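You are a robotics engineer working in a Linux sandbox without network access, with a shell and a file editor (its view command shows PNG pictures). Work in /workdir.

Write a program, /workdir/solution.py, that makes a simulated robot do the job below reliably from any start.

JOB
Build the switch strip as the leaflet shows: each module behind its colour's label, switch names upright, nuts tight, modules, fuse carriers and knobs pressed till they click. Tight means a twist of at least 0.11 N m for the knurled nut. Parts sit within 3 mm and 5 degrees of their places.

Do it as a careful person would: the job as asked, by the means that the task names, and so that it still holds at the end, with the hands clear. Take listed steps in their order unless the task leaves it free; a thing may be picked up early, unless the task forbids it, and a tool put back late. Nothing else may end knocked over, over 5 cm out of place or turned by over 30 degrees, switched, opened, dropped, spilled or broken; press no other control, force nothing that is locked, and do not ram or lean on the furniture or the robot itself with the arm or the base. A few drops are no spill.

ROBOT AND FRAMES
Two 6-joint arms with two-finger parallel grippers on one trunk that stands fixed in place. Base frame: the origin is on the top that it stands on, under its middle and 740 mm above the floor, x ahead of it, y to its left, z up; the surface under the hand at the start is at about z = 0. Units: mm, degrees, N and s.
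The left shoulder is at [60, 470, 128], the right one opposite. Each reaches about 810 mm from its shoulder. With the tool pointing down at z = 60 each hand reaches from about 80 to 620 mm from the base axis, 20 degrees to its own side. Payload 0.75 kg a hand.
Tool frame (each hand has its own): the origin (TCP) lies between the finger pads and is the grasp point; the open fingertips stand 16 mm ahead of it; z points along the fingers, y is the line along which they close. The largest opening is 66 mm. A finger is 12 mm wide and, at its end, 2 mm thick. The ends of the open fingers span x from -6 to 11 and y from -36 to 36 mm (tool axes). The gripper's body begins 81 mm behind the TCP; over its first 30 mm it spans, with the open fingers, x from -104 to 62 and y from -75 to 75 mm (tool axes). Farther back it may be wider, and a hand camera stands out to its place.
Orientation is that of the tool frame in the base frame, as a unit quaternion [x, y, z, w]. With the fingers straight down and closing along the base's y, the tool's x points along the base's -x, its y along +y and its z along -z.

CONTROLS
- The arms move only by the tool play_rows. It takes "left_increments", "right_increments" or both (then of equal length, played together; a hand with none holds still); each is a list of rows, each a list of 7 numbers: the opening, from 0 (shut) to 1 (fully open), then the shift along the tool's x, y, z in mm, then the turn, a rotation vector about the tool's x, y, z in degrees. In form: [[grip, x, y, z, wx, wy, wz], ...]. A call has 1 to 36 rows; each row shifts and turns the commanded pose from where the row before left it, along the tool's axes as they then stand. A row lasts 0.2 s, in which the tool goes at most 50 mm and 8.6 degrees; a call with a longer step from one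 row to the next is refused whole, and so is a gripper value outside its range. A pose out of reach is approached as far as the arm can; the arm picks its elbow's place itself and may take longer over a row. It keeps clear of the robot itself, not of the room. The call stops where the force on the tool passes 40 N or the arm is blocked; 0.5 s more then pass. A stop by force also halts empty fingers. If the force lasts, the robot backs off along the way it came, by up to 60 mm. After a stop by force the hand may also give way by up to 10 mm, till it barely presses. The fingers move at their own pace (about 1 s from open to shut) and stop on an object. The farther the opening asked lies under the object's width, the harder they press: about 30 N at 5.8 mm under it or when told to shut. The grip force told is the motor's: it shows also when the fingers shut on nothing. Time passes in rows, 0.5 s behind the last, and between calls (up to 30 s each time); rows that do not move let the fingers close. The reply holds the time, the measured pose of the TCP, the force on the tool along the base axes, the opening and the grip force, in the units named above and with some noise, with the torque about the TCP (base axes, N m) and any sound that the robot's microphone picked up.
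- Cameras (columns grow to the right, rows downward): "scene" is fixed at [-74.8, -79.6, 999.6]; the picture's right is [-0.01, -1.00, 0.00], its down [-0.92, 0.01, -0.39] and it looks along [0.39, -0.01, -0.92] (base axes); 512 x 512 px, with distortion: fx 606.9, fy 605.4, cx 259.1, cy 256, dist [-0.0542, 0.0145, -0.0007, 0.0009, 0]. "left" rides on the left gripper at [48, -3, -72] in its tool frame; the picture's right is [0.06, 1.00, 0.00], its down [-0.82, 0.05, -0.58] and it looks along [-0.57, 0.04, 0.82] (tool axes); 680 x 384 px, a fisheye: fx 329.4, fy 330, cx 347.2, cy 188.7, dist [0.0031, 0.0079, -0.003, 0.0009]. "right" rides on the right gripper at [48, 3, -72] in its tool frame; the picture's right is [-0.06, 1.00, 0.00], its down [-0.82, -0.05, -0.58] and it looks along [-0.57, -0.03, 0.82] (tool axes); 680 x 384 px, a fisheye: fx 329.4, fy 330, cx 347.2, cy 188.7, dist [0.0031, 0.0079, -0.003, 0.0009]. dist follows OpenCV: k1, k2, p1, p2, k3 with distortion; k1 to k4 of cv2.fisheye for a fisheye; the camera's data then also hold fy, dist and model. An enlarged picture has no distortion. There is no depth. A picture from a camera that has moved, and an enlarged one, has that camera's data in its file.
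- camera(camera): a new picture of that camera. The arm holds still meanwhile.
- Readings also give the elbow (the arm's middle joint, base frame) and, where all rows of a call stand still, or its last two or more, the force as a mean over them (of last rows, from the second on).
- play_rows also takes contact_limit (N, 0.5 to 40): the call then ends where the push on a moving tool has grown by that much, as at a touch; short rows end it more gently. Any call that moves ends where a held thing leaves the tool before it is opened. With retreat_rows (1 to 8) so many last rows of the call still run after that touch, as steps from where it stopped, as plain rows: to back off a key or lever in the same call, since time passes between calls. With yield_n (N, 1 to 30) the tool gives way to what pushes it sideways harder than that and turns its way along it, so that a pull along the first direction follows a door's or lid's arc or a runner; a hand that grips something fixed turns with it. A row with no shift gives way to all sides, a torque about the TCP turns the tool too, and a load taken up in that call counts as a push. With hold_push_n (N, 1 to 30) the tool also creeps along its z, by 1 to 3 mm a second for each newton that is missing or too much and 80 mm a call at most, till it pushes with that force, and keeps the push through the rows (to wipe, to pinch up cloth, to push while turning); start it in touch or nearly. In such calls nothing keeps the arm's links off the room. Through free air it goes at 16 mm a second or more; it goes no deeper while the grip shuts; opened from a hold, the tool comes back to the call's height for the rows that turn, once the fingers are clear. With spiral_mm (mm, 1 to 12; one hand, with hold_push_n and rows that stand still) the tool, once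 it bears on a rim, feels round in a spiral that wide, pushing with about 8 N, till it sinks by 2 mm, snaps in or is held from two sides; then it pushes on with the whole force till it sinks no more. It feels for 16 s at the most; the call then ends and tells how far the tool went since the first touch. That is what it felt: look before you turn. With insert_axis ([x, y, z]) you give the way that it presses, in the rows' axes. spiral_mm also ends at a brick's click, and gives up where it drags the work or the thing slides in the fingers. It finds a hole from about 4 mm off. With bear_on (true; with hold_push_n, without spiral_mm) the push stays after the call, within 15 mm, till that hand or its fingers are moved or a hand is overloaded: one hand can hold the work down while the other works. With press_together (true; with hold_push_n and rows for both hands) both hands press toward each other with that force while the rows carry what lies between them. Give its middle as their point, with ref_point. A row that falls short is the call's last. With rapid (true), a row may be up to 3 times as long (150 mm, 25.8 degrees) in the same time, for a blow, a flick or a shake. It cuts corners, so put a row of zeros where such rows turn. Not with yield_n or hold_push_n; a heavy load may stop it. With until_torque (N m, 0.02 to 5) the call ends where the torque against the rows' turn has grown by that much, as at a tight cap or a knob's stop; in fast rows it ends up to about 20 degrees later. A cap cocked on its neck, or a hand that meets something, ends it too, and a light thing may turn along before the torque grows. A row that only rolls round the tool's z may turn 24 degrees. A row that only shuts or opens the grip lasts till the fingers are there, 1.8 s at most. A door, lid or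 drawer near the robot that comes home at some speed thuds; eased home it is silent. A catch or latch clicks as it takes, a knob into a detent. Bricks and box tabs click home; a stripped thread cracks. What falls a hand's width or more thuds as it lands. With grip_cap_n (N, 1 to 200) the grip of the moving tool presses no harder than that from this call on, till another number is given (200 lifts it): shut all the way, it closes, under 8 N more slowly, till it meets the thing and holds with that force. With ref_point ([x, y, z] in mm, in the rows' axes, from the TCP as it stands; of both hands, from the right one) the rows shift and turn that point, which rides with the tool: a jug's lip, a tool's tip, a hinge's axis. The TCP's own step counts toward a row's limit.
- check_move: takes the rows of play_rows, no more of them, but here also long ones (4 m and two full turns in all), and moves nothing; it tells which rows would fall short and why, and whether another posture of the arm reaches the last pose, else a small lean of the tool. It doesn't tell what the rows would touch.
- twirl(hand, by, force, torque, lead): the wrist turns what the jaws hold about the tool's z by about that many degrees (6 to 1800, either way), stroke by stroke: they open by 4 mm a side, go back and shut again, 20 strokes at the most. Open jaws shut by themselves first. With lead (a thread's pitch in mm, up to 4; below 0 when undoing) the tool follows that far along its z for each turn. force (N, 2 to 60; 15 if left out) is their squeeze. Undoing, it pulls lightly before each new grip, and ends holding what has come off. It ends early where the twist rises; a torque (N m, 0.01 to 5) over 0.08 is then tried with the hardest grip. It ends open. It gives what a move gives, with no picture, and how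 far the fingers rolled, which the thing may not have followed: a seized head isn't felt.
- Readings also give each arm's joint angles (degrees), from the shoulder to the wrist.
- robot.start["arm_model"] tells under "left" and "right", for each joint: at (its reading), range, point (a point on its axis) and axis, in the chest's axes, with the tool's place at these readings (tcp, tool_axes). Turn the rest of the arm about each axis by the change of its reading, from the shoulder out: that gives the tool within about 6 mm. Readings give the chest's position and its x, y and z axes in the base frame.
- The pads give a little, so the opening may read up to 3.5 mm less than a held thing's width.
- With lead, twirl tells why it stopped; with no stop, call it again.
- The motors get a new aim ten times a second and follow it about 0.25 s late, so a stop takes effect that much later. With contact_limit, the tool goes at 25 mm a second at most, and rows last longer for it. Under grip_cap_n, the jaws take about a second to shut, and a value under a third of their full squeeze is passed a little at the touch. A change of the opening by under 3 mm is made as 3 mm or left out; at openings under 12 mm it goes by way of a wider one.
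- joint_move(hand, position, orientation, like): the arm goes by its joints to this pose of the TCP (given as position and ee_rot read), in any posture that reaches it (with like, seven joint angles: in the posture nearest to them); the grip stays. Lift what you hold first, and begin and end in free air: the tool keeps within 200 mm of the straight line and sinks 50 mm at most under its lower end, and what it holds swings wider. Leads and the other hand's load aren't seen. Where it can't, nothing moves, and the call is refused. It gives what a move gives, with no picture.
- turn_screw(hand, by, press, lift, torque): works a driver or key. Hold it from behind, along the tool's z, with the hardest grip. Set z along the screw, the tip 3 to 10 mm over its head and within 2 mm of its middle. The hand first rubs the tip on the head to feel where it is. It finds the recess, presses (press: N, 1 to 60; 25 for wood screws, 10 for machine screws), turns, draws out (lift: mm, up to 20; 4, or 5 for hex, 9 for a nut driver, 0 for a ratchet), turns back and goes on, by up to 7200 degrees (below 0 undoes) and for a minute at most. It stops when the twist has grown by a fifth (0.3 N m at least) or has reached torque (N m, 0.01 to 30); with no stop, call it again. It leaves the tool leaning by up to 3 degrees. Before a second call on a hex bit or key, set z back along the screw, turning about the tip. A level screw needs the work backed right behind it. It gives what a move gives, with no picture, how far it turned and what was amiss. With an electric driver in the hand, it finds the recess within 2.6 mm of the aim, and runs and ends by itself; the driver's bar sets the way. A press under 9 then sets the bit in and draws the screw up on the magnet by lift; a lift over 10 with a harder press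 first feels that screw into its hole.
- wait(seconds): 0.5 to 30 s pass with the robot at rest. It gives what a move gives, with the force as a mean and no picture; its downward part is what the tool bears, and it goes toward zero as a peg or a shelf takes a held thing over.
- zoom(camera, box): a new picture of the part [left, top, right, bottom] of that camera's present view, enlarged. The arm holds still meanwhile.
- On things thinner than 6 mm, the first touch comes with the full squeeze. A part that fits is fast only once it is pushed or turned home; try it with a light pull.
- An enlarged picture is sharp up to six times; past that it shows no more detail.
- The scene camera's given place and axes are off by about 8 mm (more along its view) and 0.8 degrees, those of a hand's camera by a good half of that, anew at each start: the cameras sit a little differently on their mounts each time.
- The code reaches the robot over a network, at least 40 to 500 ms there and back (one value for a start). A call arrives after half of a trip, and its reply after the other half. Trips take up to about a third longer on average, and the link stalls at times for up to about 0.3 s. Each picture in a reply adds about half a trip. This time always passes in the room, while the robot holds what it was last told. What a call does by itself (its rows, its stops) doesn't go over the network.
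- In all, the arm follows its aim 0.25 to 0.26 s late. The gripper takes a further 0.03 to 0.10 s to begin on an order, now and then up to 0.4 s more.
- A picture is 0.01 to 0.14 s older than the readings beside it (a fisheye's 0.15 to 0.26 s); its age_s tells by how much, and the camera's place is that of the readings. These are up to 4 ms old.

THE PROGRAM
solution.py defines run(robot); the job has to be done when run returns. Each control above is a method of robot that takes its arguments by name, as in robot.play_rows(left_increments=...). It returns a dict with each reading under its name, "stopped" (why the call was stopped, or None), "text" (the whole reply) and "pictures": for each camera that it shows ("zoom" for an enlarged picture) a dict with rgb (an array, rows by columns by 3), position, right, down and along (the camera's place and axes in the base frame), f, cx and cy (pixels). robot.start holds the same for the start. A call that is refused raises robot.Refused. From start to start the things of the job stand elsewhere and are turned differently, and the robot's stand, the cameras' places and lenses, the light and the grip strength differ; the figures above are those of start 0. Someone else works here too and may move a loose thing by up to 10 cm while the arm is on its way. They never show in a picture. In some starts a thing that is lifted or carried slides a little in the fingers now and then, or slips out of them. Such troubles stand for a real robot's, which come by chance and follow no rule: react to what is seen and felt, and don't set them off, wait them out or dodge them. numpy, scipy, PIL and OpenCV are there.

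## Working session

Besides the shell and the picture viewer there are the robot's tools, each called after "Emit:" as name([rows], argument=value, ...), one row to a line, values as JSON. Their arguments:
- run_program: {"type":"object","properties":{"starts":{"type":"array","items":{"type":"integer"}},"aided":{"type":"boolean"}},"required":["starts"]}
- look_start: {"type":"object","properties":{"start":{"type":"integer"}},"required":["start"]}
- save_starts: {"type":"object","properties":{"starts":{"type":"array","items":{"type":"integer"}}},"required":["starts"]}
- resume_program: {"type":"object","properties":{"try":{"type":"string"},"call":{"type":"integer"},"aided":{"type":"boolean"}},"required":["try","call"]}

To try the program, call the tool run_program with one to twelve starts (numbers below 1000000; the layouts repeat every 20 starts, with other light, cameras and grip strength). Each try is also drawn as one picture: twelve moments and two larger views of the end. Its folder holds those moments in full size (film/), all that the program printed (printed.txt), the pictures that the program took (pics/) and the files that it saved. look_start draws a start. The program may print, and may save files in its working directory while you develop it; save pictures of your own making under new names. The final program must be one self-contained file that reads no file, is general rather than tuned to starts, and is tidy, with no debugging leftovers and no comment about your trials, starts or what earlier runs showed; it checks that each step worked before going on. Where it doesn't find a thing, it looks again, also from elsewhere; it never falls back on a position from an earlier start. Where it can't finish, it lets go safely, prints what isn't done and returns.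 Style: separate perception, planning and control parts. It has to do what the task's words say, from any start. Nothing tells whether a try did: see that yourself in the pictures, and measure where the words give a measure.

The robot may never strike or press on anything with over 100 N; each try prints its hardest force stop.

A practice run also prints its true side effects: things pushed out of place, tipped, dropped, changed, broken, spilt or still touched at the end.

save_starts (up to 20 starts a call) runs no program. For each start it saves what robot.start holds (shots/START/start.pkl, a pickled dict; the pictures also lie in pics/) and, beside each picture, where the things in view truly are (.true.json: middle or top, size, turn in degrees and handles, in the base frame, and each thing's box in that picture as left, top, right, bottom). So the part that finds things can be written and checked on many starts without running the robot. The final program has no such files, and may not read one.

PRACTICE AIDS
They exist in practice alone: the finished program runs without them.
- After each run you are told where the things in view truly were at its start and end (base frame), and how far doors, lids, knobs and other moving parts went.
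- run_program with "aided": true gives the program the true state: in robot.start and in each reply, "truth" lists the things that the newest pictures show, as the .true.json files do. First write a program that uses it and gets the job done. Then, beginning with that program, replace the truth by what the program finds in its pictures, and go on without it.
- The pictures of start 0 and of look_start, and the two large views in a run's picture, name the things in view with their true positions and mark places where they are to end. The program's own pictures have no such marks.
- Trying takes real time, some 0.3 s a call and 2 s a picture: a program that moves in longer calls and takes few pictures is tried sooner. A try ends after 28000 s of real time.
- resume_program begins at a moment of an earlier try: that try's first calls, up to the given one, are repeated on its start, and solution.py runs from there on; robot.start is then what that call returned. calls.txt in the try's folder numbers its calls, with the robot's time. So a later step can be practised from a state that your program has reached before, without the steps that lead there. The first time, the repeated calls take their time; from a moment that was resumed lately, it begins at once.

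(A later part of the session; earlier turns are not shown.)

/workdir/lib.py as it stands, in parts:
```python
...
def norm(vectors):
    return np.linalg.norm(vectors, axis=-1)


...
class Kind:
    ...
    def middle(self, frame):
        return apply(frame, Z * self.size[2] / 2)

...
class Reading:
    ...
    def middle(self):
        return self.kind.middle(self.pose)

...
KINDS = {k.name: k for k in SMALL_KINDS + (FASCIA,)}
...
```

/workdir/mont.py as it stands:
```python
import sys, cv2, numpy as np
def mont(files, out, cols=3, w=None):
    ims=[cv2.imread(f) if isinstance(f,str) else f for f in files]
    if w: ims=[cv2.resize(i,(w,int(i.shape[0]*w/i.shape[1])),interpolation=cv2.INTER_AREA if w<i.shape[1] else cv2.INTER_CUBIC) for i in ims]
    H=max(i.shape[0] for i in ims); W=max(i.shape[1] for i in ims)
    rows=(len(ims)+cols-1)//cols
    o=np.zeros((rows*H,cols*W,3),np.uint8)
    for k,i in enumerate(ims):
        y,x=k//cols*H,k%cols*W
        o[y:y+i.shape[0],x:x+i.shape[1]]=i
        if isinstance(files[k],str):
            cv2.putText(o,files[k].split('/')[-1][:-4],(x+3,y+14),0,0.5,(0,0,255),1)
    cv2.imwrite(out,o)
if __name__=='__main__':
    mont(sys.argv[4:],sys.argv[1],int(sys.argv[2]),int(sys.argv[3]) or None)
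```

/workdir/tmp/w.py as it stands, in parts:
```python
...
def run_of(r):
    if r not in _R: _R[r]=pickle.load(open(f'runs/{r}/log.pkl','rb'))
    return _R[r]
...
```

Emit:
run_program(starts=[212,213,214,215,216,217,218,219,220,221,222,223])

```text
start 212: the program ran to its end; ended at 2186 s after 877 calls; force stops 0; side effects: none; picture: runs/053_start212/film.png
truly, at the start (base frame, mm): brass fascia middle [448.0, 63.0, 7.0], turned -85.0 degrees; red switch module middle [325.0, -262.0, 20.0], turned -81.0 degrees; yellow switch module middle [238.0, 225.0, 20.0], turned -78.0 degrees; blue switch module middle [268.0, 333.0, 20.0], turned -94.0 degrees; green switch module middle [199.0, 143.0, 20.0], turned -68.0 degrees; white pilot lamp middle [184.0, -50.0, 12.0], turned -33.0 degrees; orange fuse holder middle [107.0, 49.0, 12.0], turned 141.0 degrees; brown fuse holder middle [496.0, -411.0, 12.0], turned 108.0 degrees; black dimmer module middle [125.0, -282.0, 12.0], turned 162.0 degrees; teal dimmer module middle [404.0, 312.0, 12.0], turned 75.0 degrees; orange fuse carrier middle [327.0, -196.0, 14.0], turned -106.0 degrees; brown fuse carrier middle [240.0, -99.0, 14.0], turned -89.0 degrees; knurled nut middle [213.0, 68.0, 5.0], turned -57.0 degrees; knurled nut middle [256.0, 21.0, 5.0], turned -130.0 degrees; dimmer knob middle [276.0, -52.0, 9.0], turned -82.0 degrees; dimmer knob middle [302.0, 39.0, 9.0], turned -92.0 degrees
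truly, at the end (base frame, mm): brass fascia middle [350.0, 0.0, 37.0], turned -90.0 degrees; red switch module middle [350.0, 84.0, 28.0], turned -90.0 degrees; yellow switch module middle [350.0, 56.0, 28.0], turned -90.0 degrees; blue switch module middle [350.0, -56.0, 28.0], turned -91.0 degrees; green switch module middle [350.0, -84.0, 28.0], turned -90.0 degrees; white pilot lamp middle [350.0, 0.0, 28.0], turned 90.0 degrees; orange fuse holder middle [350.0, 28.0, 26.0], turned 90.0 degrees; brown fuse holder middle [350.0, -28.0, 26.0], turned 91.0 degrees; teal dimmer module middle [350.0, -130.0, 38.0], turned 90.0 degrees; orange fuse carrier middle [350.0, 28.0, 42.0], turned -89.0 degrees; brown fuse carrier middle [350.0, -28.0, 41.0], turned -90.0 degrees; knurled nut middle [350.0, -130.0, 48.0], turned -160.0 degrees; knurled nut middle [350.0, 130.0, 48.0], turned -40.0 degrees; dimmer knob middle [350.0, 130.0, 66.0], turned -22.0 degrees; dimmer knob middle [350.0, -130.0, 66.0], turned 129.0 degrees
brass fascia at +0 mm: it is no longer where it was
brass knob at -130 mm: stopped in row 7 (left hand): the held thing left the tool; the commanded pose is now the measured one
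The switch strip is built.
cpu 116

start 213: the program ran to its end; ended at 2049 s after 930 calls; force stops 0; side effects: none; picture: runs/053_start213/film.png
truly, at the start (base frame, mm): brass fascia middle [410.0, -136.0, 7.0], turned -92.0 degrees; red switch module middle [343.0, -414.0, 20.0], turned -118.0 degrees; yellow switch module middle [345.0, 104.0, 12.0], turned -118.0 degrees; blue switch module middle [150.0, 178.0, 20.0], turned -115.0 degrees; green switch module middle [245.0, 84.0, 20.0], turned -107.0 degrees; white pilot lamp middle [120.0, -190.0, 12.0], turned -152.0 degrees; orange fuse holder middle [441.0, 152.0, 12.0], turned 57.0 degrees; brown fuse holder middle [379.0, -340.0, 12.0], turned -18.0 degrees; black dimmer module middle [232.0, -303.0, 30.0], turned -118.0 degrees; teal dimmer module middle [342.0, 174.0, 12.0], turned -164.0 degrees; orange fuse carrier middle [202.0, -218.0, 6.0], turned -38.0 degrees; brown fuse carrier middle [194.0, -88.0, 14.0], turned -106.0 degrees; knurled nut middle [225.0, -135.0, 5.0], turned -103.0 degrees; knurled nut middle [262.0, -90.0, 5.0], turned -108.0 degrees; dimmer knob middle [305.0, -215.0, 9.0], turned -85.0 degrees; dimmer knob middle [274.0, -138.0, 9.0], turned -69.0 degrees
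truly, at the end (base frame, mm): brass fascia middle [350.0, -100.0, 37.0], turned -90.0 degrees; red switch module middle [350.0, -16.0, 28.0], turned -90.0 degrees; yellow switch module middle [350.0, -44.0, 28.0], turned -90.0 degrees; blue switch module middle [350.0, -156.0, 28.0], turned -90.0 degrees; green switch module middle [350.0, -184.0, 29.0], turned -91.0 degrees; white pilot lamp middle [350.0, -100.0, 28.0], turned 89.0 degrees; orange fuse holder middle [350.0, -72.0, 26.0], turned 90.0 degrees; brown fuse holder middle [350.0, -128.0, 26.0], turned 90.0 degrees; teal dimmer module middle [350.0, -230.0, 38.0], turned 90.0 degrees; orange fuse carrier middle [350.0, -72.0, 41.0], turned -89.0 degrees; brown fuse carrier middle [350.0, -128.0, 42.0], turned -90.0 degrees; knurled nut middle [350.0, -230.0, 48.0], turned -60.0 degrees; knurled nut middle [350.0, 30.0, 49.0], turned 101.0 degrees; dimmer knob middle [350.0, -230.0, 66.0], turned -116.0 degrees; dimmer knob middle [350.0, 30.0, 66.0], turned -171.0 degrees; leaflet middle [617.0, -201.0, 133.0], turned -80.0 degrees
The switch strip is built.
cpu 131

start 214: the program ran to its end; ended at 2083 s after 885 calls; force stops 0; side effects: none; picture: runs/053_start214/film.png
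truly, at the start (base frame, mm): brass fascia middle [393.0, 94.0, 7.0], turned -83.0 degrees; red switch module middle [392.0, -421.0, 20.0], turned -123.0 degrees; yellow switch module middle [279.0, 137.0, 20.0], turned -90.0 degrees; blue switch module middle [118.0, 85.0, 20.0], turned -112.0 degrees; green switch module middle [220.0, 43.0, 20.0], turned -123.0 degrees; white pilot lamp middle [455.0, -311.0, 12.0], turned 19.0 degrees; orange fuse holder middle [222.0, 196.0, 12.0], turned -177.0 degrees; brown fuse holder middle [431.0, -240.0, 12.0], turned 84.0 degrees; black dimmer module middle [228.0, -404.0, 30.0], turned -99.0 degrees; teal dimmer module middle [282.0, 201.0, 30.0], turned -85.0 degrees; orange fuse carrier middle [154.0, -259.0, 6.0], turned 29.0 degrees; brown fuse carrier middle [121.0, -126.0, 14.0], turned -77.0 degrees; knurled nut middle [340.0, -123.0, 5.0], turned -69.0 degrees; knurled nut middle [219.0, -13.0, 5.0], turned -129.0 degrees; dimmer knob middle [175.0, -120.0, 9.0], turned -104.0 degrees; dimmer knob middle [168.0, -33.0, 9.0], turned 76.0 degrees
truly, at the end (base frame, mm): brass fascia middle [300.0, -100.0, 37.0], turned 90.0 degrees; red switch module middle [300.0, -16.0, 29.0], turned -90.0 degrees; yellow switch module middle [300.0, -44.0, 29.0], turned -90.0 degrees; blue switch module middle [300.0, -156.0, 28.0], turned -90.0 degrees; green switch module middle [300.0, -184.0, 29.0], turned -90.0 degrees; white pilot lamp middle [300.0, -100.0, 28.0], turned 89.0 degrees; orange fuse holder middle [300.0, -72.0, 26.0], turned 90.0 degrees; brown fuse holder middle [300.0, -128.0, 26.0], turned -90.0 degrees; teal dimmer module middle [300.0, -230.0, 38.0], turned 90.0 degrees; orange fuse carrier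 middle [300.0, -72.0, 42.0], turned -90.0 degrees; brown fuse carrier middle [300.0, -128.0, 42.0], turned -89.0 degrees; knurled nut middle [300.0, -230.0, 48.0], turned 28.0 degrees; knurled nut middle [300.0, 30.0, 49.0], turned 67.0 degrees; dimmer knob middle [300.0, 30.0, 66.0], turned 134.0 degrees; dimmer knob middle [300.0, -230.0, 66.0], turned 19.0 degrees
white pilot lamp at +0 mm: it is no longer where it was
The switch strip is built.
cpu 147

start 215: the program ran to its end; ended at 2112 s after 894 calls; force stops 0; side effects: none; picture: runs/053_start215/film.png
truly, at the start (base frame, mm): brass fascia middle [447.0, -73.0, 7.0], turned 94.0 degrees; red switch module middle [436.0, -341.0, 20.0], turned -107.0 degrees; yellow switch module middle [252.0, 138.0, 20.0], turned -117.0 degrees; blue switch module middle [361.0, 142.0, 20.0], turned -107.0 degrees; green switch module middle [156.0, -24.0, 20.0], turned -87.0 degrees; white pilot lamp middle [190.0, -335.0, 12.0], turned 173.0 degrees; orange fuse holder middle [136.0, 193.0, 12.0], turned 169.0 degrees; brown fuse holder middle [133.0, -240.0, 12.0], turned -50.0 degrees; black dimmer module middle [283.0, -364.0, 30.0], turned -54.0 degrees; teal dimmer module middle [391.0, 244.0, 12.0], turned 111.0 degrees; orange fuse carrier middle [174.0, -116.0, 14.0], turned -106.0 degrees; brown fuse carrier middle [264.0, -212.0, 6.0], turned 43.0 degrees; knurled nut middle [297.0, -27.0, 5.0], turned -108.0 degrees; knurled nut middle [249.0, -49.0, 5.0], turned 76.0 degrees; dimmer knob middle [265.0, -148.0, 9.0], turned -112.0 degrees; dimmer knob middle [219.0, 0.0, 9.0], turned -170.0 degrees
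truly, at the end (base frame, mm): brass fascia middle [350.0, -101.0, 37.0], turned 90.0 degrees; red switch module middle [350.0, -16.0, 28.0], turned -90.0 degrees; yellow switch module middle [350.0, -44.0, 28.0], turned -90.0 degrees; blue switch module middle [350.0, -156.0, 28.0], turned -89.0 degrees; green switch module middle [350.0, -184.0, 28.0], turned -90.0 degrees; white pilot lamp middle [350.0, -100.0, 28.0], turned 89.0 degrees; orange fuse holder middle [350.0, -72.0, 26.0], turned -89.0 degrees; brown fuse holder middle [350.0, -128.0, 26.0], turned 90.0 degrees; teal dimmer module middle [350.0, -230.0, 38.0], turned -90.0 degrees; orange fuse carrier middle [350.0, -72.0, 41.0], turned -88.0 degrees; brown fuse carrier middle [350.0, -128.0, 42.0], turned -91.0 degrees; knurled nut middle [350.0, 30.0, 49.0], turned 100.0 degrees; knurled nut middle [350.0, -230.0, 48.0], turned 151.0 degrees; dimmer knob middle [350.0, -230.0, 66.0], turned 97.0 degrees; dimmer knob middle [350.0, 30.0, 66.0], turned -61.0 degrees
blue switch at +56 mm: it is no longer where it was
The switch strip is built.
cpu 171

start 216: the program ran to its end; ended at 2672 s after 1035 calls; force stops 0; side effects: none; picture: runs/053_start216/film.png
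truly, at the start (base frame, mm): brass fascia middle [405.0, 43.0, 7.0], turned -79.0 degrees; red switch module middle [341.0, -256.0, 20.0], turned -126.0 degrees; yellow switch module middle [294.0, 214.0, 20.0], turned -102.0 degrees; blue switch module middle [118.0, 120.0, 12.0], turned -95.0 degrees; green switch module middle [113.0, 5.0, 20.0], turned -103.0 degrees; white pilot lamp middle [238.0, -420.0, 12.0], turned -100.0 degrees; orange fuse holder middle [210.0, 100.0, 12.0], turned 164.0 degrees; brown fuse holder middle [136.0, -352.0, 12.0], turned 62.0 degrees; black dimmer module middle [277.0, -272.0, 30.0], turned -113.0 degrees; teal dimmer module middle [355.0, 239.0, 30.0], turned -82.0 degrees; orange fuse carrier middle [61.0, -150.0, 6.0], turned 105.0 degrees; brown fuse carrier middle [189.0, -194.0, 6.0], turned -49.0 degrees; knurled nut middle [221.0, 44.0, 5.0], turned -77.0 degrees; knurled nut middle [208.0, -49.0, 5.0], turned -161.0 degrees; dimmer knob middle [239.0, -99.0, 9.0], turned -105.0 degrees; dimmer knob middle [134.0, -115.0, 9.0], turned 93.0 degrees
truly, at the end (base frame, mm): brass fascia middle [300.0, -50.0, 37.0], turned 90.0 degrees; red switch module middle [300.0, 34.0, 28.0], turned -90.0 degrees; yellow switch module middle [300.0, 6.0, 28.0], turned -90.0 degrees; blue switch module middle [300.0, -106.0, 28.0], turned -90.0 degrees; green switch module middle [300.0, -134.0, 29.0], turned -89.0 degrees; white pilot lamp middle [300.0, -50.0, 28.0], turned -90.0 degrees; orange fuse holder middle [300.0, -22.0, 26.0], turned 90.0 degrees; brown fuse holder middle [300.0, -78.0, 26.0], turned -90.0 degrees; black dimmer module middle [300.0, 80.0, 38.0], turned 90.0 degrees; teal dimmer module middle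 [300.0, -180.0, 38.0], turned -91.0 degrees; orange fuse carrier middle [300.0, -22.0, 41.0], turned -90.0 degrees; brown fuse carrier middle [300.0, -78.0, 41.0], turned -90.0 degrees; knurled nut middle [300.0, 80.0, 49.0], turned -14.0 degrees; knurled nut middle [300.0, -180.0, 48.0], turned -70.0 degrees; dimmer knob middle [300.0, 80.0, 66.0], turned 92.0 degrees; dimmer knob middle [300.0, -180.0, 66.0], turned -143.0 degrees
brass knob at +130 mm: there is no way to take it
The switch strip is built.
cpu 303

start 217: the program ran to its end; ended at 2364 s after 923 calls; force stops 0; side effects: none; picture: runs/053_start217/film.png
truly, at the start (base frame, mm): brass fascia middle [377.0, 59.0, 7.0], turned -91.0 degrees; red switch module middle [212.0, -161.0, 12.0], turned 132.0 degrees; yellow switch module middle [340.0, 284.0, 12.0], turned -38.0 degrees; blue switch module middle [224.0, 327.0, 20.0], turned -123.0 degrees; green switch module middle [87.0, 105.0, 12.0], turned 27.0 degrees; white pilot lamp middle [279.0, -247.0, 12.0], turned 134.0 degrees; orange fuse holder middle [196.0, 218.0, 12.0], turned -22.0 degrees; brown fuse holder middle [94.0, -323.0, 12.0], turned -111.0 degrees; black dimmer module middle [78.0, -223.0, 30.0], turned -92.0 degrees; teal dimmer module middle [344.0, 368.0, 30.0], turned -54.0 degrees; orange fuse carrier middle [350.0, -156.0, 14.0], turned -106.0 degrees; brown fuse carrier middle [223.0, -55.0, 6.0], turned 135.0 degrees; knurled nut middle [145.0, 81.0, 5.0], turned -76.0 degrees; knurled nut middle [201.0, 123.0, 5.0], turned -105.0 degrees; dimmer knob middle [207.0, 8.0, 9.0], turned 74.0 degrees; dimmer knob middle [151.0, 33.0, 9.0], turned -68.0 degrees
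truly, at the end (base frame, mm): brass fascia middle [300.0, 50.0, 37.0], turned -90.0 degrees; red switch module middle [300.0, 134.0, 29.0], turned -90.0 degrees; yellow switch module middle [300.0, 106.0, 28.0], turned -90.0 degrees; blue switch module middle [300.0, -6.0, 28.0], turned -90.0 degrees; green switch module middle [300.0, -34.0, 28.0], turned -90.0 degrees; white pilot lamp middle [300.0, 50.0, 28.0], turned -90.0 degrees; orange fuse holder middle [300.0, 78.0, 26.0], turned -90.0 degrees; brown fuse holder middle [300.0, 22.0, 26.0], turned -90.0 degrees; teal dimmer module middle [300.0, -80.0, 38.0], turned 90.0 degrees; orange fuse carrier middle [300.0, 78.0, 42.0], turned -91.0 degrees; brown fuse carrier middle [300.0, 22.0, 41.0], turned -90.0 degrees; knurled nut middle [300.0, 180.0, 48.0], turned 72.0 degrees; knurled nut middle [300.0, -80.0, 48.0], turned 138.0 degrees; dimmer knob middle [300.0, 180.0, 66.0], turned 94.0 degrees; dimmer knob middle [300.0, -80.0, 66.0], turned 53.0 degrees
red switch at -84 mm: it is no longer where it was
The switch strip is built.
cpu 134

start 218: the program ran to its end; ended at 2159 s after 934 calls; force stops 0; side effects: none; picture: runs/053_start218/film.png
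truly, at the start (base frame, mm): brass fascia middle [443.0, 32.0, 7.0], turned 93.0 degrees; red switch module middle [410.0, -403.0, 20.0], turned -55.0 degrees; yellow switch module middle [333.0, 61.0, 20.0], turned -97.0 degrees; blue switch module middle [209.0, 92.0, 20.0], turned -99.0 degrees; green switch module middle [254.0, 16.0, 12.0], turned -158.0 degrees; white pilot lamp middle [495.0, -493.0, 12.0], turned -159.0 degrees; orange fuse holder middle [73.0, -82.0, 12.0], turned 152.0 degrees; brown fuse holder middle [503.0, -400.0, 12.0], turned -81.0 degrees; black dimmer module middle [273.0, -406.0, 30.0], turned -76.0 degrees; teal dimmer module middle [326.0, 172.0, 12.0], turned 66.0 degrees; orange fuse carrier middle [343.0, -382.0, 6.0], turned -83.0 degrees; brown fuse carrier middle [239.0, -263.0, 14.0], turned -81.0 degrees; knurled nut middle [225.0, -96.0, 5.0], turned -92.0 degrees; knurled nut middle [310.0, -84.0, 5.0], turned -98.0 degrees; dimmer knob middle [290.0, -185.0, 9.0], turned -118.0 degrees; dimmer knob middle [237.0, -205.0, 9.0], turned 67.0 degrees
truly, at the end (base frame, mm): brass fascia middle [350.0, -150.0, 37.0], turned 90.0 degrees; red switch module middle [350.0, -66.0, 28.0], turned -90.0 degrees; yellow switch module middle [350.0, -94.0, 28.0], turned -90.0 degrees; blue switch module middle [350.0, -206.0, 28.0], turned -90.0 degrees; green switch module middle [350.0, -234.0, 29.0], turned -89.0 degrees; white pilot lamp middle [350.0, -150.0, 28.0], turned 90.0 degrees; orange fuse holder middle [350.0, -122.0, 26.0], turned -90.0 degrees; brown fuse holder middle [350.0, -178.0, 26.0], turned 90.0 degrees; black dimmer module middle [350.0, -20.0, 38.0], turned 90.0 degrees; teal dimmer module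 middle [350.0, -280.0, 38.0], turned 90.0 degrees; orange fuse carrier middle [350.0, -122.0, 41.0], turned -91.0 degrees; brown fuse carrier middle [350.0, -178.0, 42.0], turned -89.0 degrees; knurled nut middle [350.0, -20.0, 48.0], turned -92.0 degrees; knurled nut middle [350.0, -280.0, 48.0], turned -123.0 degrees; dimmer knob middle [350.0, -20.0, 66.0], turned -85.0 degrees; dimmer knob middle [350.0, -280.0, 66.0], turned 109.0 degrees
The switch strip is built.
cpu 129

start 219: the program ran to its end; ended at 1995 s after 908 calls; force stops 0; side effects: none; picture: runs/053_start219/film.png
truly, at the start (base frame, mm): brass fascia middle [449.0, -168.0, 7.0], turned -75.0 degrees; red switch module middle [300.0, -403.0, 12.0], turned -107.0 degrees; yellow switch module middle [243.0, 109.0, 20.0], turned -99.0 degrees; blue switch module middle [313.0, 188.0, 20.0], turned -123.0 degrees; green switch module middle [219.0, -65.0, 20.0], turned -58.0 degrees; white pilot lamp middle [398.0, -422.0, 12.0], turned -173.0 degrees; orange fuse holder middle [502.0, 221.0, 12.0], turned -45.0 degrees; brown fuse holder middle [317.0, -272.0, 12.0], turned 177.0 degrees; black dimmer module middle [193.0, -355.0, 12.0], turned 136.0 degrees; teal dimmer module middle [420.0, 127.0, 30.0], turned -79.0 degrees; orange fuse carrier middle [221.0, -248.0, 14.0], turned -78.0 degrees; brown fuse carrier middle [288.0, -200.0, 14.0], turned -88.0 degrees; knurled nut middle [273.0, 25.0, 5.0], turned -73.0 degrees; knurled nut middle [282.0, -53.0, 5.0], turned -117.0 degrees; dimmer knob middle [287.0, -130.0, 9.0], turned -171.0 degrees; dimmer knob middle [173.0, -158.0, 9.0], turned 34.0 degrees
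truly, at the end (base frame, mm): brass fascia middle [350.0, -100.0, 37.0], turned -90.0 degrees; red switch module middle [350.0, -16.0, 29.0], turned -90.0 degrees; yellow switch module middle [350.0, -44.0, 28.0], turned -90.0 degrees; blue switch module middle [350.0, -156.0, 28.0], turned -90.0 degrees; green switch module middle [350.0, -184.0, 28.0], turned -90.0 degrees; white pilot lamp middle [350.0, -100.0, 28.0], turned 89.0 degrees; orange fuse holder middle [350.0, -72.0, 26.0], turned 90.0 degrees; brown fuse holder middle [350.0, -128.0, 26.0], turned 90.0 degrees; teal dimmer module middle [350.0, -230.0, 38.0], turned -90.0 degrees; orange fuse carrier middle [350.0, -72.0, 41.0], turned -90.0 degrees; brown fuse carrier middle [350.0, -128.0, 42.0], turned -90.0 degrees; knurled nut middle [350.0, -230.0, 48.0], turned -91.0 degrees; knurled nut middle [350.0, 30.0, 48.0], turned -175.0 degrees; dimmer knob middle [350.0, 30.0, 66.0], turned -167.0 degrees; dimmer knob middle [350.0, -230.0, 66.0], turned 3.0 degrees
yellow switch at -56 mm: it is no longer where it was
The switch strip is built.
cpu 151

start 220: the program ran to its end; ended at 2365 s after 879 calls; force stops 0; side effects: none; picture: runs/053_start220/film.png
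truly, at the start (base frame, mm): brass fascia middle [446.0, -132.0, 7.0], turned -89.0 degrees; red switch module middle [432.0, -339.0, 20.0], turned -100.0 degrees; yellow switch module middle [363.0, 101.0, 20.0], turned -115.0 degrees; blue switch module middle [139.0, 102.0, 20.0], turned -93.0 degrees; green switch module middle [254.0, 78.0, 20.0], turned -85.0 degrees; white pilot lamp middle [327.0, -411.0, 12.0], turned 113.0 degrees; orange fuse holder middle [284.0, 201.0, 12.0], turned 50.0 degrees; brown fuse holder middle [206.0, -229.0, 12.0], turned -44.0 degrees; black dimmer module middle [138.0, -285.0, 30.0], turned -119.0 degrees; teal dimmer module middle [415.0, 177.0, 12.0], turned -7.0 degrees; orange fuse carrier middle [311.0, -299.0, 14.0], turned -55.0 degrees; brown fuse carrier middle [298.0, -228.0, 14.0], turned -125.0 degrees; knurled nut middle [287.0, -6.0, 5.0], turned -113.0 degrees; knurled nut middle [293.0, -75.0, 5.0], turned -108.0 degrees; dimmer knob middle [292.0, -156.0, 9.0], turned -111.0 degrees; dimmer knob middle [231.0, 2.0, 9.0], turned -82.0 degrees
truly, at the end (base frame, mm): brass fascia middle [350.0, -100.0, 37.0], turned -90.0 degrees; red switch module middle [350.0, -16.0, 28.0], turned -90.0 degrees; yellow switch module middle [350.0, -44.0, 28.0], turned -90.0 degrees; blue switch module middle [350.0, -156.0, 28.0], turned -91.0 degrees; green switch module middle [350.0, -184.0, 28.0], turned -90.0 degrees; white pilot lamp middle [350.0, -100.0, 28.0], turned 90.0 degrees; orange fuse holder middle [350.0, -72.0, 26.0], turned -90.0 degrees; brown fuse holder middle [350.0, -128.0, 26.0], turned -90.0 degrees; teal dimmer module middle [350.0, -230.0, 38.0], turned -90.0 degrees; orange fuse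 carrier middle [350.0, -72.0, 42.0], turned -90.0 degrees; brown fuse carrier middle [350.0, -128.0, 42.0], turned -90.0 degrees; knurled nut middle [350.0, 30.0, 48.0], turned 98.0 degrees; knurled nut middle [350.0, -230.0, 48.0], turned -61.0 degrees; dimmer knob middle [350.0, -230.0, 66.0], turned -39.0 degrees; dimmer knob middle [350.0, 30.0, 66.0], turned -170.0 degrees
The switch strip is built.
cpu 131

start 221: the program ran to its end; ended at 2031 s after 918 calls; force stops 0; side effects: none; picture: runs/053_start221/film.png
truly, at the start (base frame, mm): brass fascia middle [454.0, -6.0, 7.0], turned 88.0 degrees; red switch module middle [443.0, -294.0, 12.0], turned -180.0 degrees; yellow switch module middle [344.0, 149.0, 20.0], turned -112.0 degrees; blue switch module middle [160.0, 182.0, 20.0], turned -109.0 degrees; green switch module middle [284.0, 61.0, 12.0], turned -41.0 degrees; white pilot lamp middle [200.0, -383.0, 12.0], turned -92.0 degrees; orange fuse holder middle [103.0, -179.0, 12.0], turned -99.0 degrees; brown fuse holder middle [318.0, -395.0, 12.0], turned -57.0 degrees; black dimmer module middle [259.0, -317.0, 30.0], turned -101.0 degrees; teal dimmer module middle [268.0, 133.0, 30.0], turned -122.0 degrees; orange fuse carrier middle [324.0, -304.0, 14.0], turned -77.0 degrees; brown fuse carrier middle [190.0, -163.0, 6.0], turned 62.0 degrees; knurled nut middle [257.0, -11.0, 5.0], turned 112.0 degrees; knurled nut middle [272.0, -76.0, 5.0], turned -92.0 degrees; dimmer knob middle [281.0, -143.0, 9.0], turned -66.0 degrees; dimmer knob middle [195.0, -27.0, 9.0], turned -61.0 degrees
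truly, at the end (base frame, mm): brass fascia middle [350.0, -100.0, 37.0], turned -90.0 degrees; red switch module middle [350.0, -16.0, 28.0], turned -90.0 degrees; yellow switch module middle [350.0, -44.0, 28.0], turned -90.0 degrees; blue switch module middle [350.0, -156.0, 28.0], turned -90.0 degrees; green switch module middle [350.0, -184.0, 28.0], turned -90.0 degrees; white pilot lamp middle [350.0, -100.0, 28.0], turned -90.0 degrees; orange fuse holder middle [350.0, -72.0, 26.0], turned -90.0 degrees; brown fuse holder middle [350.0, -128.0, 26.0], turned 90.0 degrees; black dimmer module middle [350.0, 30.0, 38.0], turned 90.0 degrees; teal dimmer module middle [350.0, -230.0, 38.0], turned -90.0 degrees; orange fuse carrier middle [350.0, -72.0, 42.0], turned -90.0 degrees; brown fuse carrier middle [350.0, -128.0, 41.0], turned -88.0 degrees; knurled nut middle [350.0, 30.0, 49.0], turned 4.0 degrees; knurled nut middle [350.0, -230.0, 48.0], turned 72.0 degrees; dimmer knob middle [350.0, -230.0, 66.0], turned -139.0 degrees; dimmer knob middle [350.0, 30.0, 66.0], turned 89.0 degrees
The switch strip is built.
cpu 146

start 222: the program ran to its end; ended at 2418 s after 956 calls; force stops 0; side effects: none; picture: runs/053_start222/film.png
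truly, at the start (base frame, mm): brass fascia middle [437.0, -6.0, 7.0], turned -99.0 degrees; red switch module middle [389.0, -298.0, 20.0], turned -127.0 degrees; yellow switch module middle [302.0, 136.0, 12.0], turned -5.0 degrees; blue switch module middle [170.0, 167.0, 20.0], turned -59.0 degrees; green switch module middle [231.0, 34.0, 20.0], turned -73.0 degrees; white pilot lamp middle [373.0, -407.0, 12.0], turned 165.0 degrees; orange fuse holder middle [144.0, 94.0, 12.0], turned 67.0 degrees; brown fuse holder middle [155.0, -78.0, 12.0], turned 82.0 degrees; black dimmer module middle [199.0, -350.0, 12.0], turned -41.0 degrees; teal dimmer module middle [432.0, 220.0, 30.0], turned -67.0 degrees; orange fuse carrier middle [309.0, -152.0, 14.0], turned -116.0 degrees; brown fuse carrier middle [233.0, -211.0, 14.0], turned -83.0 degrees; knurled nut middle [300.0, 12.0, 5.0], turned -83.0 degrees; knurled nut middle [296.0, -51.0, 5.0], turned -99.0 degrees; dimmer knob middle [237.0, -144.0, 9.0], turned 79.0 degrees; dimmer knob middle [231.0, -90.0, 9.0], turned -78.0 degrees
truly, at the end (base frame, mm): brass fascia middle [350.0, -100.0, 37.0], turned 90.0 degrees; red switch module middle [350.0, -16.0, 29.0], turned -90.0 degrees; yellow switch module middle [350.0, -44.0, 28.0], turned -90.0 degrees; blue switch module middle [350.0, -156.0, 28.0], turned -91.0 degrees; green switch module middle [350.0, -184.0, 28.0], turned -91.0 degrees; white pilot lamp middle [350.0, -100.0, 28.0], turned -89.0 degrees; orange fuse holder middle [350.0, -72.0, 26.0], turned 89.0 degrees; brown fuse holder middle [350.0, -128.0, 26.0], turned 89.0 degrees; teal dimmer module middle [350.0, -230.0, 38.0], turned 90.0 degrees; orange fuse carrier middle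 [350.0, -72.0, 42.0], turned -90.0 degrees; brown fuse carrier middle [350.0, -128.0, 42.0], turned -90.0 degrees; knurled nut middle [350.0, -230.0, 48.0], turned -79.0 degrees; knurled nut middle [350.0, 30.0, 48.0], turned 95.0 degrees; dimmer knob middle [350.0, -230.0, 66.0], turned 3.0 degrees; dimmer knob middle [350.0, 30.0, 66.0], turned -52.0 degrees
The switch strip is built.
cpu 195

start 223: the program ran to its end; ended at 2112 s after 961 calls; force stops 0; side effects: none; picture: runs/053_start223/film.png
truly, at the start (base frame, mm): brass fascia middle [472.0, 59.0, 7.0], turned -99.0 degrees; red switch module middle [345.0, -424.0, 20.0], turned -94.0 degrees; yellow switch module middle [371.0, 145.0, 12.0], turned 76.0 degrees; blue switch module middle [289.0, 233.0, 20.0], turned -84.0 degrees; green switch module middle [281.0, 61.0, 12.0], turned 165.0 degrees; white pilot lamp middle [352.0, -533.0, 12.0], turned -105.0 degrees; orange fuse holder middle [284.0, -35.0, 12.0], turned -2.0 degrees; brown fuse holder middle [457.0, -449.0, 12.0], turned 97.0 degrees; black dimmer module middle [228.0, -331.0, 30.0], turned -94.0 degrees; teal dimmer module middle [254.0, 134.0, 30.0], turned -94.0 degrees; orange fuse carrier middle [144.0, -147.0, 6.0], turned -36.0 degrees; brown fuse carrier middle [227.0, -150.0, 14.0], turned -56.0 degrees; knurled nut middle [226.0, -40.0, 5.0], turned -87.0 degrees; knurled nut middle [293.0, -113.0, 5.0], turned -108.0 degrees; dimmer knob middle [304.0, -172.0, 9.0], turned -80.0 degrees; dimmer knob middle [195.0, -88.0, 9.0], turned -69.0 degrees
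truly, at the end (base frame, mm): brass fascia middle [350.0, -100.0, 37.0], turned -90.0 degrees; red switch module middle [350.0, -16.0, 29.0], turned -90.0 degrees; yellow switch module middle [350.0, -44.0, 28.0], turned -90.0 degrees; blue switch module middle [350.0, -156.0, 28.0], turned -90.0 degrees; green switch module middle [350.0, -184.0, 28.0], turned -90.0 degrees; white pilot lamp middle [350.0, -100.0, 28.0], turned 90.0 degrees; orange fuse holder middle [350.0, -72.0, 26.0], turned 90.0 degrees; brown fuse holder middle [350.0, -128.0, 26.0], turned 90.0 degrees; black dimmer module middle [350.0, 30.0, 38.0], turned 90.0 degrees; teal dimmer module middle [350.0, -230.0, 38.0], turned 90.0 degrees; orange fuse carrier middle [350.0, -72.0, 42.0], turned -90.0 degrees; brown fuse carrier middle [350.0, -128.0, 42.0], turned -90.0 degrees; knurled nut middle [350.0, 30.0, 48.0], turned -8.0 degrees; knurled nut middle [350.0, -230.0, 48.0], turned 116.0 degrees; dimmer knob middle [350.0, -230.0, 66.0], turned -94.0 degrees; dimmer knob middle [350.0, 30.0, 66.0], turned -38.0 degrees
green switch at +84 mm: it is no longer where it was
green switch at +84 mm: the hand does not come to its place
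The switch strip is built.
cpu 154
```

```bash
cd /workdir; grep -n -B12 -A14 "no way to take" runs/053_start216/text.txt | cut -c1-220; echo; grep -n -B8 -A6 "does not come to its place" runs/053_start223/text.txt | cut -c1-220; echo; grep -c search runs/053_*/text.txt
```

```text
259- 903 == brass knob at -130 mm fit 0.0 l [188.4 -51.1   9.1] [302.1  78.5  57. ] pitch 0 F [ 5.5 -1.2  3.2] op 65.8  
260- 906 relocate 0.89 [ 0.2  0.2 -0.2 -0.  -0.2 -1.8] {'brass': 80}
261- 911 shut l [ 0.7 -0.3 -0.9  0.  -0.2  0.2] F [-1.   6.7  2.7] op 25.5  
262- 915 held 0.96 [ 0.9 -0.  -1.5  0.1 -0.1  0. ]
263- 920 lined l [ 0.8 -0.4 11.8 -0.1 -0.1 -0.3] F [-5.4  7.5 -1.5] op 25.5  
264- 921 touch l [ 0.5  0.4  5.5 -0.2 -0.  -0.3] F [-0.8  0.5  2.2] op 25.5  
265- 929 tips l [ 0.9 -0.  -4.   0.   0.2  0.4] F [ 0.7 -0.6  3. ] op 11.6  
266- 930 bear11 l [ 1.3 -0.2 -0.2  0.3  0.2  0.3] F [ 0.5 -1.4 17.8] op 11.9  snap
267- 932 checkpoint
268- 932 search brass knob at +130 mm
269- 949 perched 0.65 [299.8   4.6  46.7] {'brass': np.float64(39.782348435032844)}
270- 957 perched 0.77 [299.8   4.9  39.4] {'brass': np.float64(55.860032854995694)}
271: 957 !!!! brass knob at +130 mm there is no way to take it
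272- 958 checkpoint
273- 966 search brass knob at +130 mm
274- 974 perched 0.79 [299.4   4.2  39.8] {'brass': np.float64(50.59390853235256)}
275- 988 perched 0.91 [301.7  78.7  66.5] {'brass': np.float64(87.51534992849385)}
276- 988 perched 0.91 [301.6  78.6  66.5] {'brass': np.float64(86.59660807155484)}
277- 988 perched 0.90 [301.6  78.7  66.5] {'brass': np.float64(85.93911858126557)}
278- 988 perched 0.89 [301.6  78.7  66.5] {'brass': np.float64(85.24097571106344)}
279- 988 perched 0.82 [300.7  79.1  65.3] {'brass': np.float64(77.2708154831299)}
280- 988 perched 0.67 [301.7  79.   67. ] {'brass': np.float64(66.02643667349449)}
281- 988 perched 0.65 [301.3  78.6  66.6] {'brass': np.float64(64.86862824186092)}
282- 988 perched 0.66 [301.8  79.2  67.1] {'brass': np.float64(64.04450225927067)}
283-1006 == brass knob at +130 mm fit 0.0 r [ 134.9 -115.6    9.1] [ 299.8 -181.5   57. ] pitch 0 F [0.5 0.7 2.7] op 66.1  
284-1008 relocate 0.90 [-0.1 -0.4 -0.1  0.  -0.2 -3.5] {'brass': 88}
285-1013 shut r [-0.3 -0.3  1.5 -0.1 -0.3  0. ] F [-0.7  2.4  2.9] op 25.8  

48- 206 search green switch at +84 mm
49- 210 == green switch at +84 mm stage 5.6 l [334.7 136.7  12.7] [135.  45.   0.] pitch 30 F [ 3.8 -6.2 -0. ] op 66.0  
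50- 212 relocate 0.86 [ 0.1 -0.2 -0.1 -0.  -0.1  0.1] {'red': 74, 'yellow': 74, 'blue': 74, 'green': 131}
51- 217 shut l [ 1.2 -0.7 -0.7 -0.1 -0.1  0.1] F [ 0.2 -1.9  3.7] op 38.8  
52- 220 held 0.84 [ 0.9  0.1  0.5  0.   2.4 -0.2]
53- 223 down l [ 0.1  0.4  0.3  0.  -0.4  0.2] F [ 4.4 -2.6  5.5] op 38.8  
54- 228 == green switch at +84 mm fit 0.0 r [133.9  44.6  16.3] [ 345.5 -183.8    8. ] pitch 0 F [6.1 0.8 3.2] op 66.0  
55- 232 relocate 0.70 [ 0.1  0.3  0.1 -0.2  0.  -0.3] {'red': 102, 'yellow': 102, 'blue': 102, 'green': 153}
56: 245 !!!! green switch at +84 mm the hand does not come to its place
57- 246 checkpoint
58- 248 == green switch at +84 mm fit 2.0 r [134.2  43.4  16.4] [ 345.5 -183.8    8. ] pitch 0 F [-2.2 -6.1  0.1] op 66.0  
59- 250 relocate 0.73 [-0.7  0.2 -0.1 -0.   0.2 -0. ] {'red': 117, 'yellow': 117, 'blue': 117, 'green': 171}
60- 254 shut r [ 0.4 -0.2 -0.4 -0.2 -0.2  0.1] F [ 1.  12.9 -0.4] op 38.8  
61- 257 held 0.73 [ 0.6 -0.  -0.3 -0.3  0.1  0.1]
62- 260 lined r [-0.2  0.7 26.6 -0.   0.2 -0.2] F [0.1 1.  2.7] op 38.8  

runs/053_start212/text.txt:0
runs/053_start213/text.txt:0
runs/053_start214/text.txt:1
runs/053_start215/text.txt:1
runs/053_start216/text.txt:3
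runs/053_start217/text.txt:1
runs/053_start218/text.txt:0
runs/053_start219/text.txt:1
runs/053_start220/text.txt:0
runs/053_start221/text.txt:0
runs/053_start222/text.txt:2
runs/053_start223/text.txt:1
```

```bash
cd /workdir && cat tmp/w.py tmp/n.sh tmp/l.py; bash tmp/n.sh 053 | cut -c1-200 | head -40
```

```text
from tmp.u import *
import lib
_R={}
def run_of(r):
    if r not in _R: _R[r]=pickle.load(open(f'runs/{r}/log.pkl','rb'))
    return _R[r]
def job_at(r,i):
    L,N=run_of(r)
    class R: start=L[0][2]
    job=Job(R); load_state(job,[n[3] for n in N if n[1]=='state' and n[2]<=i][-1])
    for a in job.traffic.arms: a._read([l[2] for l in L[:i+1] if l[0] in('play_rows','start') and 'refused' not in l[2]][-1])
    return job
def view_at(r,i,blockers=True):
    L,N=run_of(r); job=job_at(r,i); arm=[a for a in job.traffic.arms if a.side==L[i][1]['camera']][0]
    fingers=[p.placed(arm.tool) for s in(-1,1) for p in finger(s,arm.opening,1.0)]
    return View(picof(r,i),arm.camera,fingers+(job.world.blockers() if blockers else []),arm.white),job,arm
def show(rs): return ' | '.join('%s z%.0f %.2f %s'%(x.kind.name[-7:],x.pose[2,2],x.support,{k:round(v) for k,v in x.scores.items()}) for x in rs)
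def truth_at(r,i):
    L,N=run_of(r); return L[i][2].get('truth',[])
#!/bin/bash
# n.sh PREFIX: strokes that ended by torque (degrees turned), and snaps heard
for r in $(ls runs | grep "^$1" | sort -t t -k3 -n); do echo "$r: $(grep ' stroke ' runs/$r/text.txt | sed -E 's/.*stroke . \[[^]]*\] (-?[0-9]+) .*(torque grew).*/\1T/; s/.*stroke . \[[^]]*\] (-?[0-9]+) .*/\1/' | tr '\n' ' ') $(python3 -c "
import pickle,collections
L=pickle.load(open('runs/$r/log.pkl','rb'))[0]
print(dict(collections.Counter(str(l[2].get('heard')) for l in L if l[2].get('heard'))))")"; done
import pickle,sys,numpy as np
np.set_printoptions(precision=1,suppress=True,linewidth=200)
L,N=pickle.load(open(f'runs/{sys.argv[1]}/log.pkl','rb'))
base=int(sys.argv[4]) if len(sys.argv)>4 else 0
for i in range(int(sys.argv[2])-base,int(sys.argv[3])-base+1):
    n,kw,r=L[i]
    if n!='play_rows': print(i+base,n); continue
    s='left' if 'left_increments' in kw else 'right'; rows=np.array(kw[s+'_increments'])
    if 'refused' in r: print(i+base,'refused',r['refused'][:150]); continue
    print(i+base,s[0],len(rows),'g%.0f'%(rows[-1,0]*66),rows[:,1:].sum(0),'->',np.array(r[s+'_position']),'j',np.array(r[s+'_joint angles'])[[0,1,3,4,5,6]].round().astype(int),'F',np.array(r[s+'_ft_force']).round().astype(int),'op',r[s+'_opening'],(r['stopped'] or '')[:80],r.get('heard') or '')
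053_start212: 290 290 289 289 289 289 289 210T 3T 290 289 289 290 289 289 289 215T 5T  {'snap': 13}
053_start213: 290 289 289 290 290 289 290 219T 2T 290 290 290 290 290 289 289 207T 19T  {'snap': 13}
053_start214: 289 289 289 289 289 289 289 268 3T 289 289 289 289 289 289 289 268 20 29T 3T  {'snap': 13}
053_start215: 290 290 290 290 289 289 289 211T 2T 290 289 290 289 289 290 289 206T 14T  {'snap': 13}
053_start216: 289 289 289 289 289 289 289 212T 20 3T 20 3T 1T 290 290 290 289 289 289 289 217T 8T  {'snap': 13}
053_start217: 289 289 289 289 289 289 289 213T 2T 290 290 290 289 289 290 289 260 17T  {'snap': 13}
053_start218: 289 289 290 290 289 290 290 214T 6T 289 290 290 290 289 290 289 223T 19  {'snap': 13}
053_start219: 290 289 289 290 289 289 289 210T 5T 290 289 289 289 289 289 289 209T 2T  {'snap': 13}
053_start220: 290 290 289 289 290 289 290 211T 2T 290 289 289 290 290 289 289 227T 18T  {'snap': 13}
053_start221: 290 289 289 289 289 289 289 213T 4T 290 290 289 290 289 289 289 213T 3T  {'snap': 13}
053_start222: 290 289 289 289 289 289 290 210T 3T 289 290 290 289 289 289 290 222T 5T  {'snap': 13}
053_start223: 289 290 289 290 290 289 289 205T 17T 290 289 289 289 289 289 289 224T 13T  {'snap': 13}
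```

```bash
cd /workdir && grep -A3 search runs/053_start216/text.txt runs/053_start222/text.txt | cut -c1-200; cat > tmp/a1.py <<'EOF'
import sys; sys.path.insert(0,'/workdir')
from tmp.w import *
def hist(r,p):
    L,N=run_of(r); last=None
    for n in N:
        if n[1]=='state':
            s=[(t[0][0],np.round(KINDS[t[0][0]].middle(t[0][1])).tolist(),round(t[0][2],2),round(max(t[0][3].values()))) for t in n[3]['things'] if norm(KINDS[t[0][0]].middle(t[0][1])[:2]-p)<30]
            if s!=last: print(n[2],s)
            last=s
        if n[1]=='inspect' and norm(n[6][:2]-p)<110: print('   inspect',n[0],n[6],[(x[0][0],round(x[0][2],2)) for x in n[7]])
hist('053_start216',(134,-115))
EOF
python3 tmp/a1.py
```

```text
runs/053_start216/text.txt: 622 search brown fuse carrier at +28 mm
runs/053_start216/text.txt- 635 == brown fuse carrier at +28 mm stage 4.2 r [ 188.9 -195.     5.6] [ 197.9 -205.4    0. ] pitch 37 F [ 2.3  7.3 -0.4] op 66.1  
runs/053_start216/text.txt- 637 relocate 0.82 [-0.1  0.6  0.2  1.  -0.1  0. ] {'orange': 40, 'brown': 90}
runs/053_start216/text.txt- 642 shut r [ 1.  -0.1 -0.1  0.2 -0.5  0.1] F [ 0.1  7.4 -1.6] op 21.8  
--
runs/053_start216/text.txt: 932 search brass knob at +130 mm
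runs/053_start216/text.txt- 949 perched 0.65 [299.8   4.6  46.7] {'brass': np.float64(39.782348435032844)}
runs/053_start216/text.txt- 957 perched 0.77 [299.8   4.9  39.4] {'brass': np.float64(55.860032854995694)}
runs/053_start216/text.txt- 957 !!!! brass knob at +130 mm there is no way to take it
--
runs/053_start216/text.txt: 966 search brass knob at +130 mm
runs/053_start216/text.txt- 974 perched 0.79 [299.4   4.2  39.8] {'brass': np.float64(50.59390853235256)}
runs/053_start216/text.txt- 988 perched 0.91 [301.7  78.7  66.5] {'brass': np.float64(87.51534992849385)}
runs/053_start216/text.txt- 988 perched 0.91 [301.6  78.6  66.5] {'brass': np.float64(86.59660807155484)}
--
runs/053_start222/text.txt: 593 search orange fuse carrier at -28 mm
runs/053_start222/text.txt- 597 == orange fuse carrier at -28 mm stage 4.3 r [ 304.1 -152.4   13.7] [ 279.1 -152.4    0. ] pitch 22 F [ 8.1  6.9 -1. ] op 65.8  
runs/053_start222/text.txt- 599 relocate 0.95 [-0.4  0.2 -0.   0.   0.  -0.2] {'orange': 55, 'brown': -40}
runs/053_start222/text.txt- 604 shut r [ 0.9 -2.3 -0.8  0.4  0.4  0.2] F [-1.  -3.9  1.6] op 9.9  
--
runs/053_start222/text.txt: 615 search orange fuse carrier at -28 mm
runs/053_start222/text.txt- 623 perched 0.97 [ 278.9 -152.    14. ] {'orange': np.float64(54.87124129993285), 'brown': np.float64(-10.406163334684113)}
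runs/053_start222/text.txt- 627 perched 0.97 [ 279.5 -152.1   14. ] {'orange': np.float64(64.3738051515906), 'brown': np.float64(2.3480739899128587)}
runs/053_start222/text.txt- 629 == orange fuse carrier at -28 mm fit 0.0 r [ 279.5 -152.1   14. ] [345.4 -72.2  27.5] pitch 1 F [-1.8 -6.3 -0.9] op 66.0  
50 [('knob', [127.0, -114.0, 9.0], 0.7, 83)]
   inspect 448 [134.7 -44.4  15.7] [('dimmer', 0.83)]
480 []
   inspect 561 [  61.8 -150.4    5.4] [('fuse carrier', 0.84)]
   inspect 578 [  32.9 -137.5    5.7] [('fuse carrier', 0.8)]
   inspect 595 [  45.3 -132.9   13.7] [('fuse carrier', 0.98)]
   inspect 635 [ 188.9 -195.     5.6] [('fuse carrier', 0.8)]
   inspect 799 [208.7 -49.4   4.8] [('nut', 0.77)]
   inspect 801 [239.2 -99.8   9. ] [('knob', 1.0)]
   inspect 903 [188.4 -51.1   9.1] [('knob', 1.0)]
   inspect 1006 [ 134.9 -115.6    9.1] [('knob', 0.99)]
```

```bash
cd /workdir && cat >> tmp/a1.py <<'EOF'
hist('053_start216',(189,-194))
hist('053_start222',(304,-152))
EOF
python3 tmp/a1.py | tail -n +12; cat tmp/u.py | head -30
```

```text
50 [('fuse carrier', [182.0, -191.0, 5.0], 0.58, 70)]
622 []
   inspect 635 [ 188.9 -195.     5.6] [('fuse carrier', 0.8)]
   inspect 654 [ 197.5 -205.4   13.7] [('fuse carrier', 0.97)]
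   inspect 801 [239.2 -99.8   9. ] [('knob', 1.0)]
   inspect 1006 [ 134.9 -115.6    9.1] [('knob', 0.99)]
50 []
   inspect 459 [227.2 -89.9   9. ] [('knob', 1.0)]
   inspect 597 [ 304.1 -152.4   13.7] [('fuse carrier', 0.99)]
   inspect 615 [ 279.1 -152.4   13.8] []
   inspect 619 [ 278.9 -152.2   13.8] []
   inspect 629 [ 232.5 -143.8    9. ] [('knob', 1.0)]
   inspect 660 [ 228.9 -210.9   13.8] [('fuse carrier', 0.75)]
   inspect 689 [291.6 -51.1   4.8] [('nut', 0.76)]
import sys; sys.path.insert(0,'.')
from lib import *
import json,glob
from mont import mont
def loadpic(f):
    p=json.load(open(f[:-4]+'.json')); p['rgb']=cv2.imread(f)[:,:,::-1].copy()
    for k in('position','right','down','along'): p[k]=np.array(p[k])
    return p
def loadrun(r):
    L,N=pickle.load(open(f'runs/{r}/log.pkl','rb'))
    class R: start=L[0][2]
    arms={h:Arm(R,h) for h in('left','right')}
    return L,N,arms
def picof(r,i,L=None,_c={}):
    if r not in _c:
        L=pickle.load(open(f"runs/{r}/log.pkl","rb"))[0]; fs=sorted(glob.glob(f"runs/{r}/pics/*_zoom.png"),key=lambda f:int(f.split("/")[-1].split("_")[0])); ii=[k for k,l in enumerate(L) if l[0]=="zoom" and "refused" not in l[2]]; _c[r]=dict(zip(ii[::-1],fs[::-1]))
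    return loadpic(_c[r][i])
def drawv(v,items,scale=1):
    im=np.clip(v.image,0,255).astype(np.uint8)[:,:,::-1].copy()
    if scale!=1: im=cv2.resize(im,None,fx=scale,fy=scale,interpolation=cv2.INTER_CUBIC)
    for k,(sh,seen) in enumerate(items):
        i,px,n=v.edge_points(sh,seen)
        for p in (px+.5)*scale-.5: cv2.circle(im,(int(p[0]*16),int(p[1]*16)),12,[(0,0,255),(0,255,0),(255,0,255),(255,255,0)][k%4],-1,cv2.LINE_AA,4)
    return im
def replay(r,_c={}):
    if r in _c: return _c[r]
    L,N,arms=loadrun(r); a=arms['right']; cal=Calibration([x.model for x in arms.values()])
    for k in [k for k,l in enumerate(L) if l[0]=='zoom'][:6]:
        a._read([l[2] for l in L[:k] if l[0]=='play_rows'][-1]); v=mkview(a,picof(r,k))
        if not cal.sightings: m=find_long_part(v,FRAME,np.arange(220,460,4),np.arange(-300,160,4),np.arange(-99,-80,3),(20,20,20,5,5,5))
```

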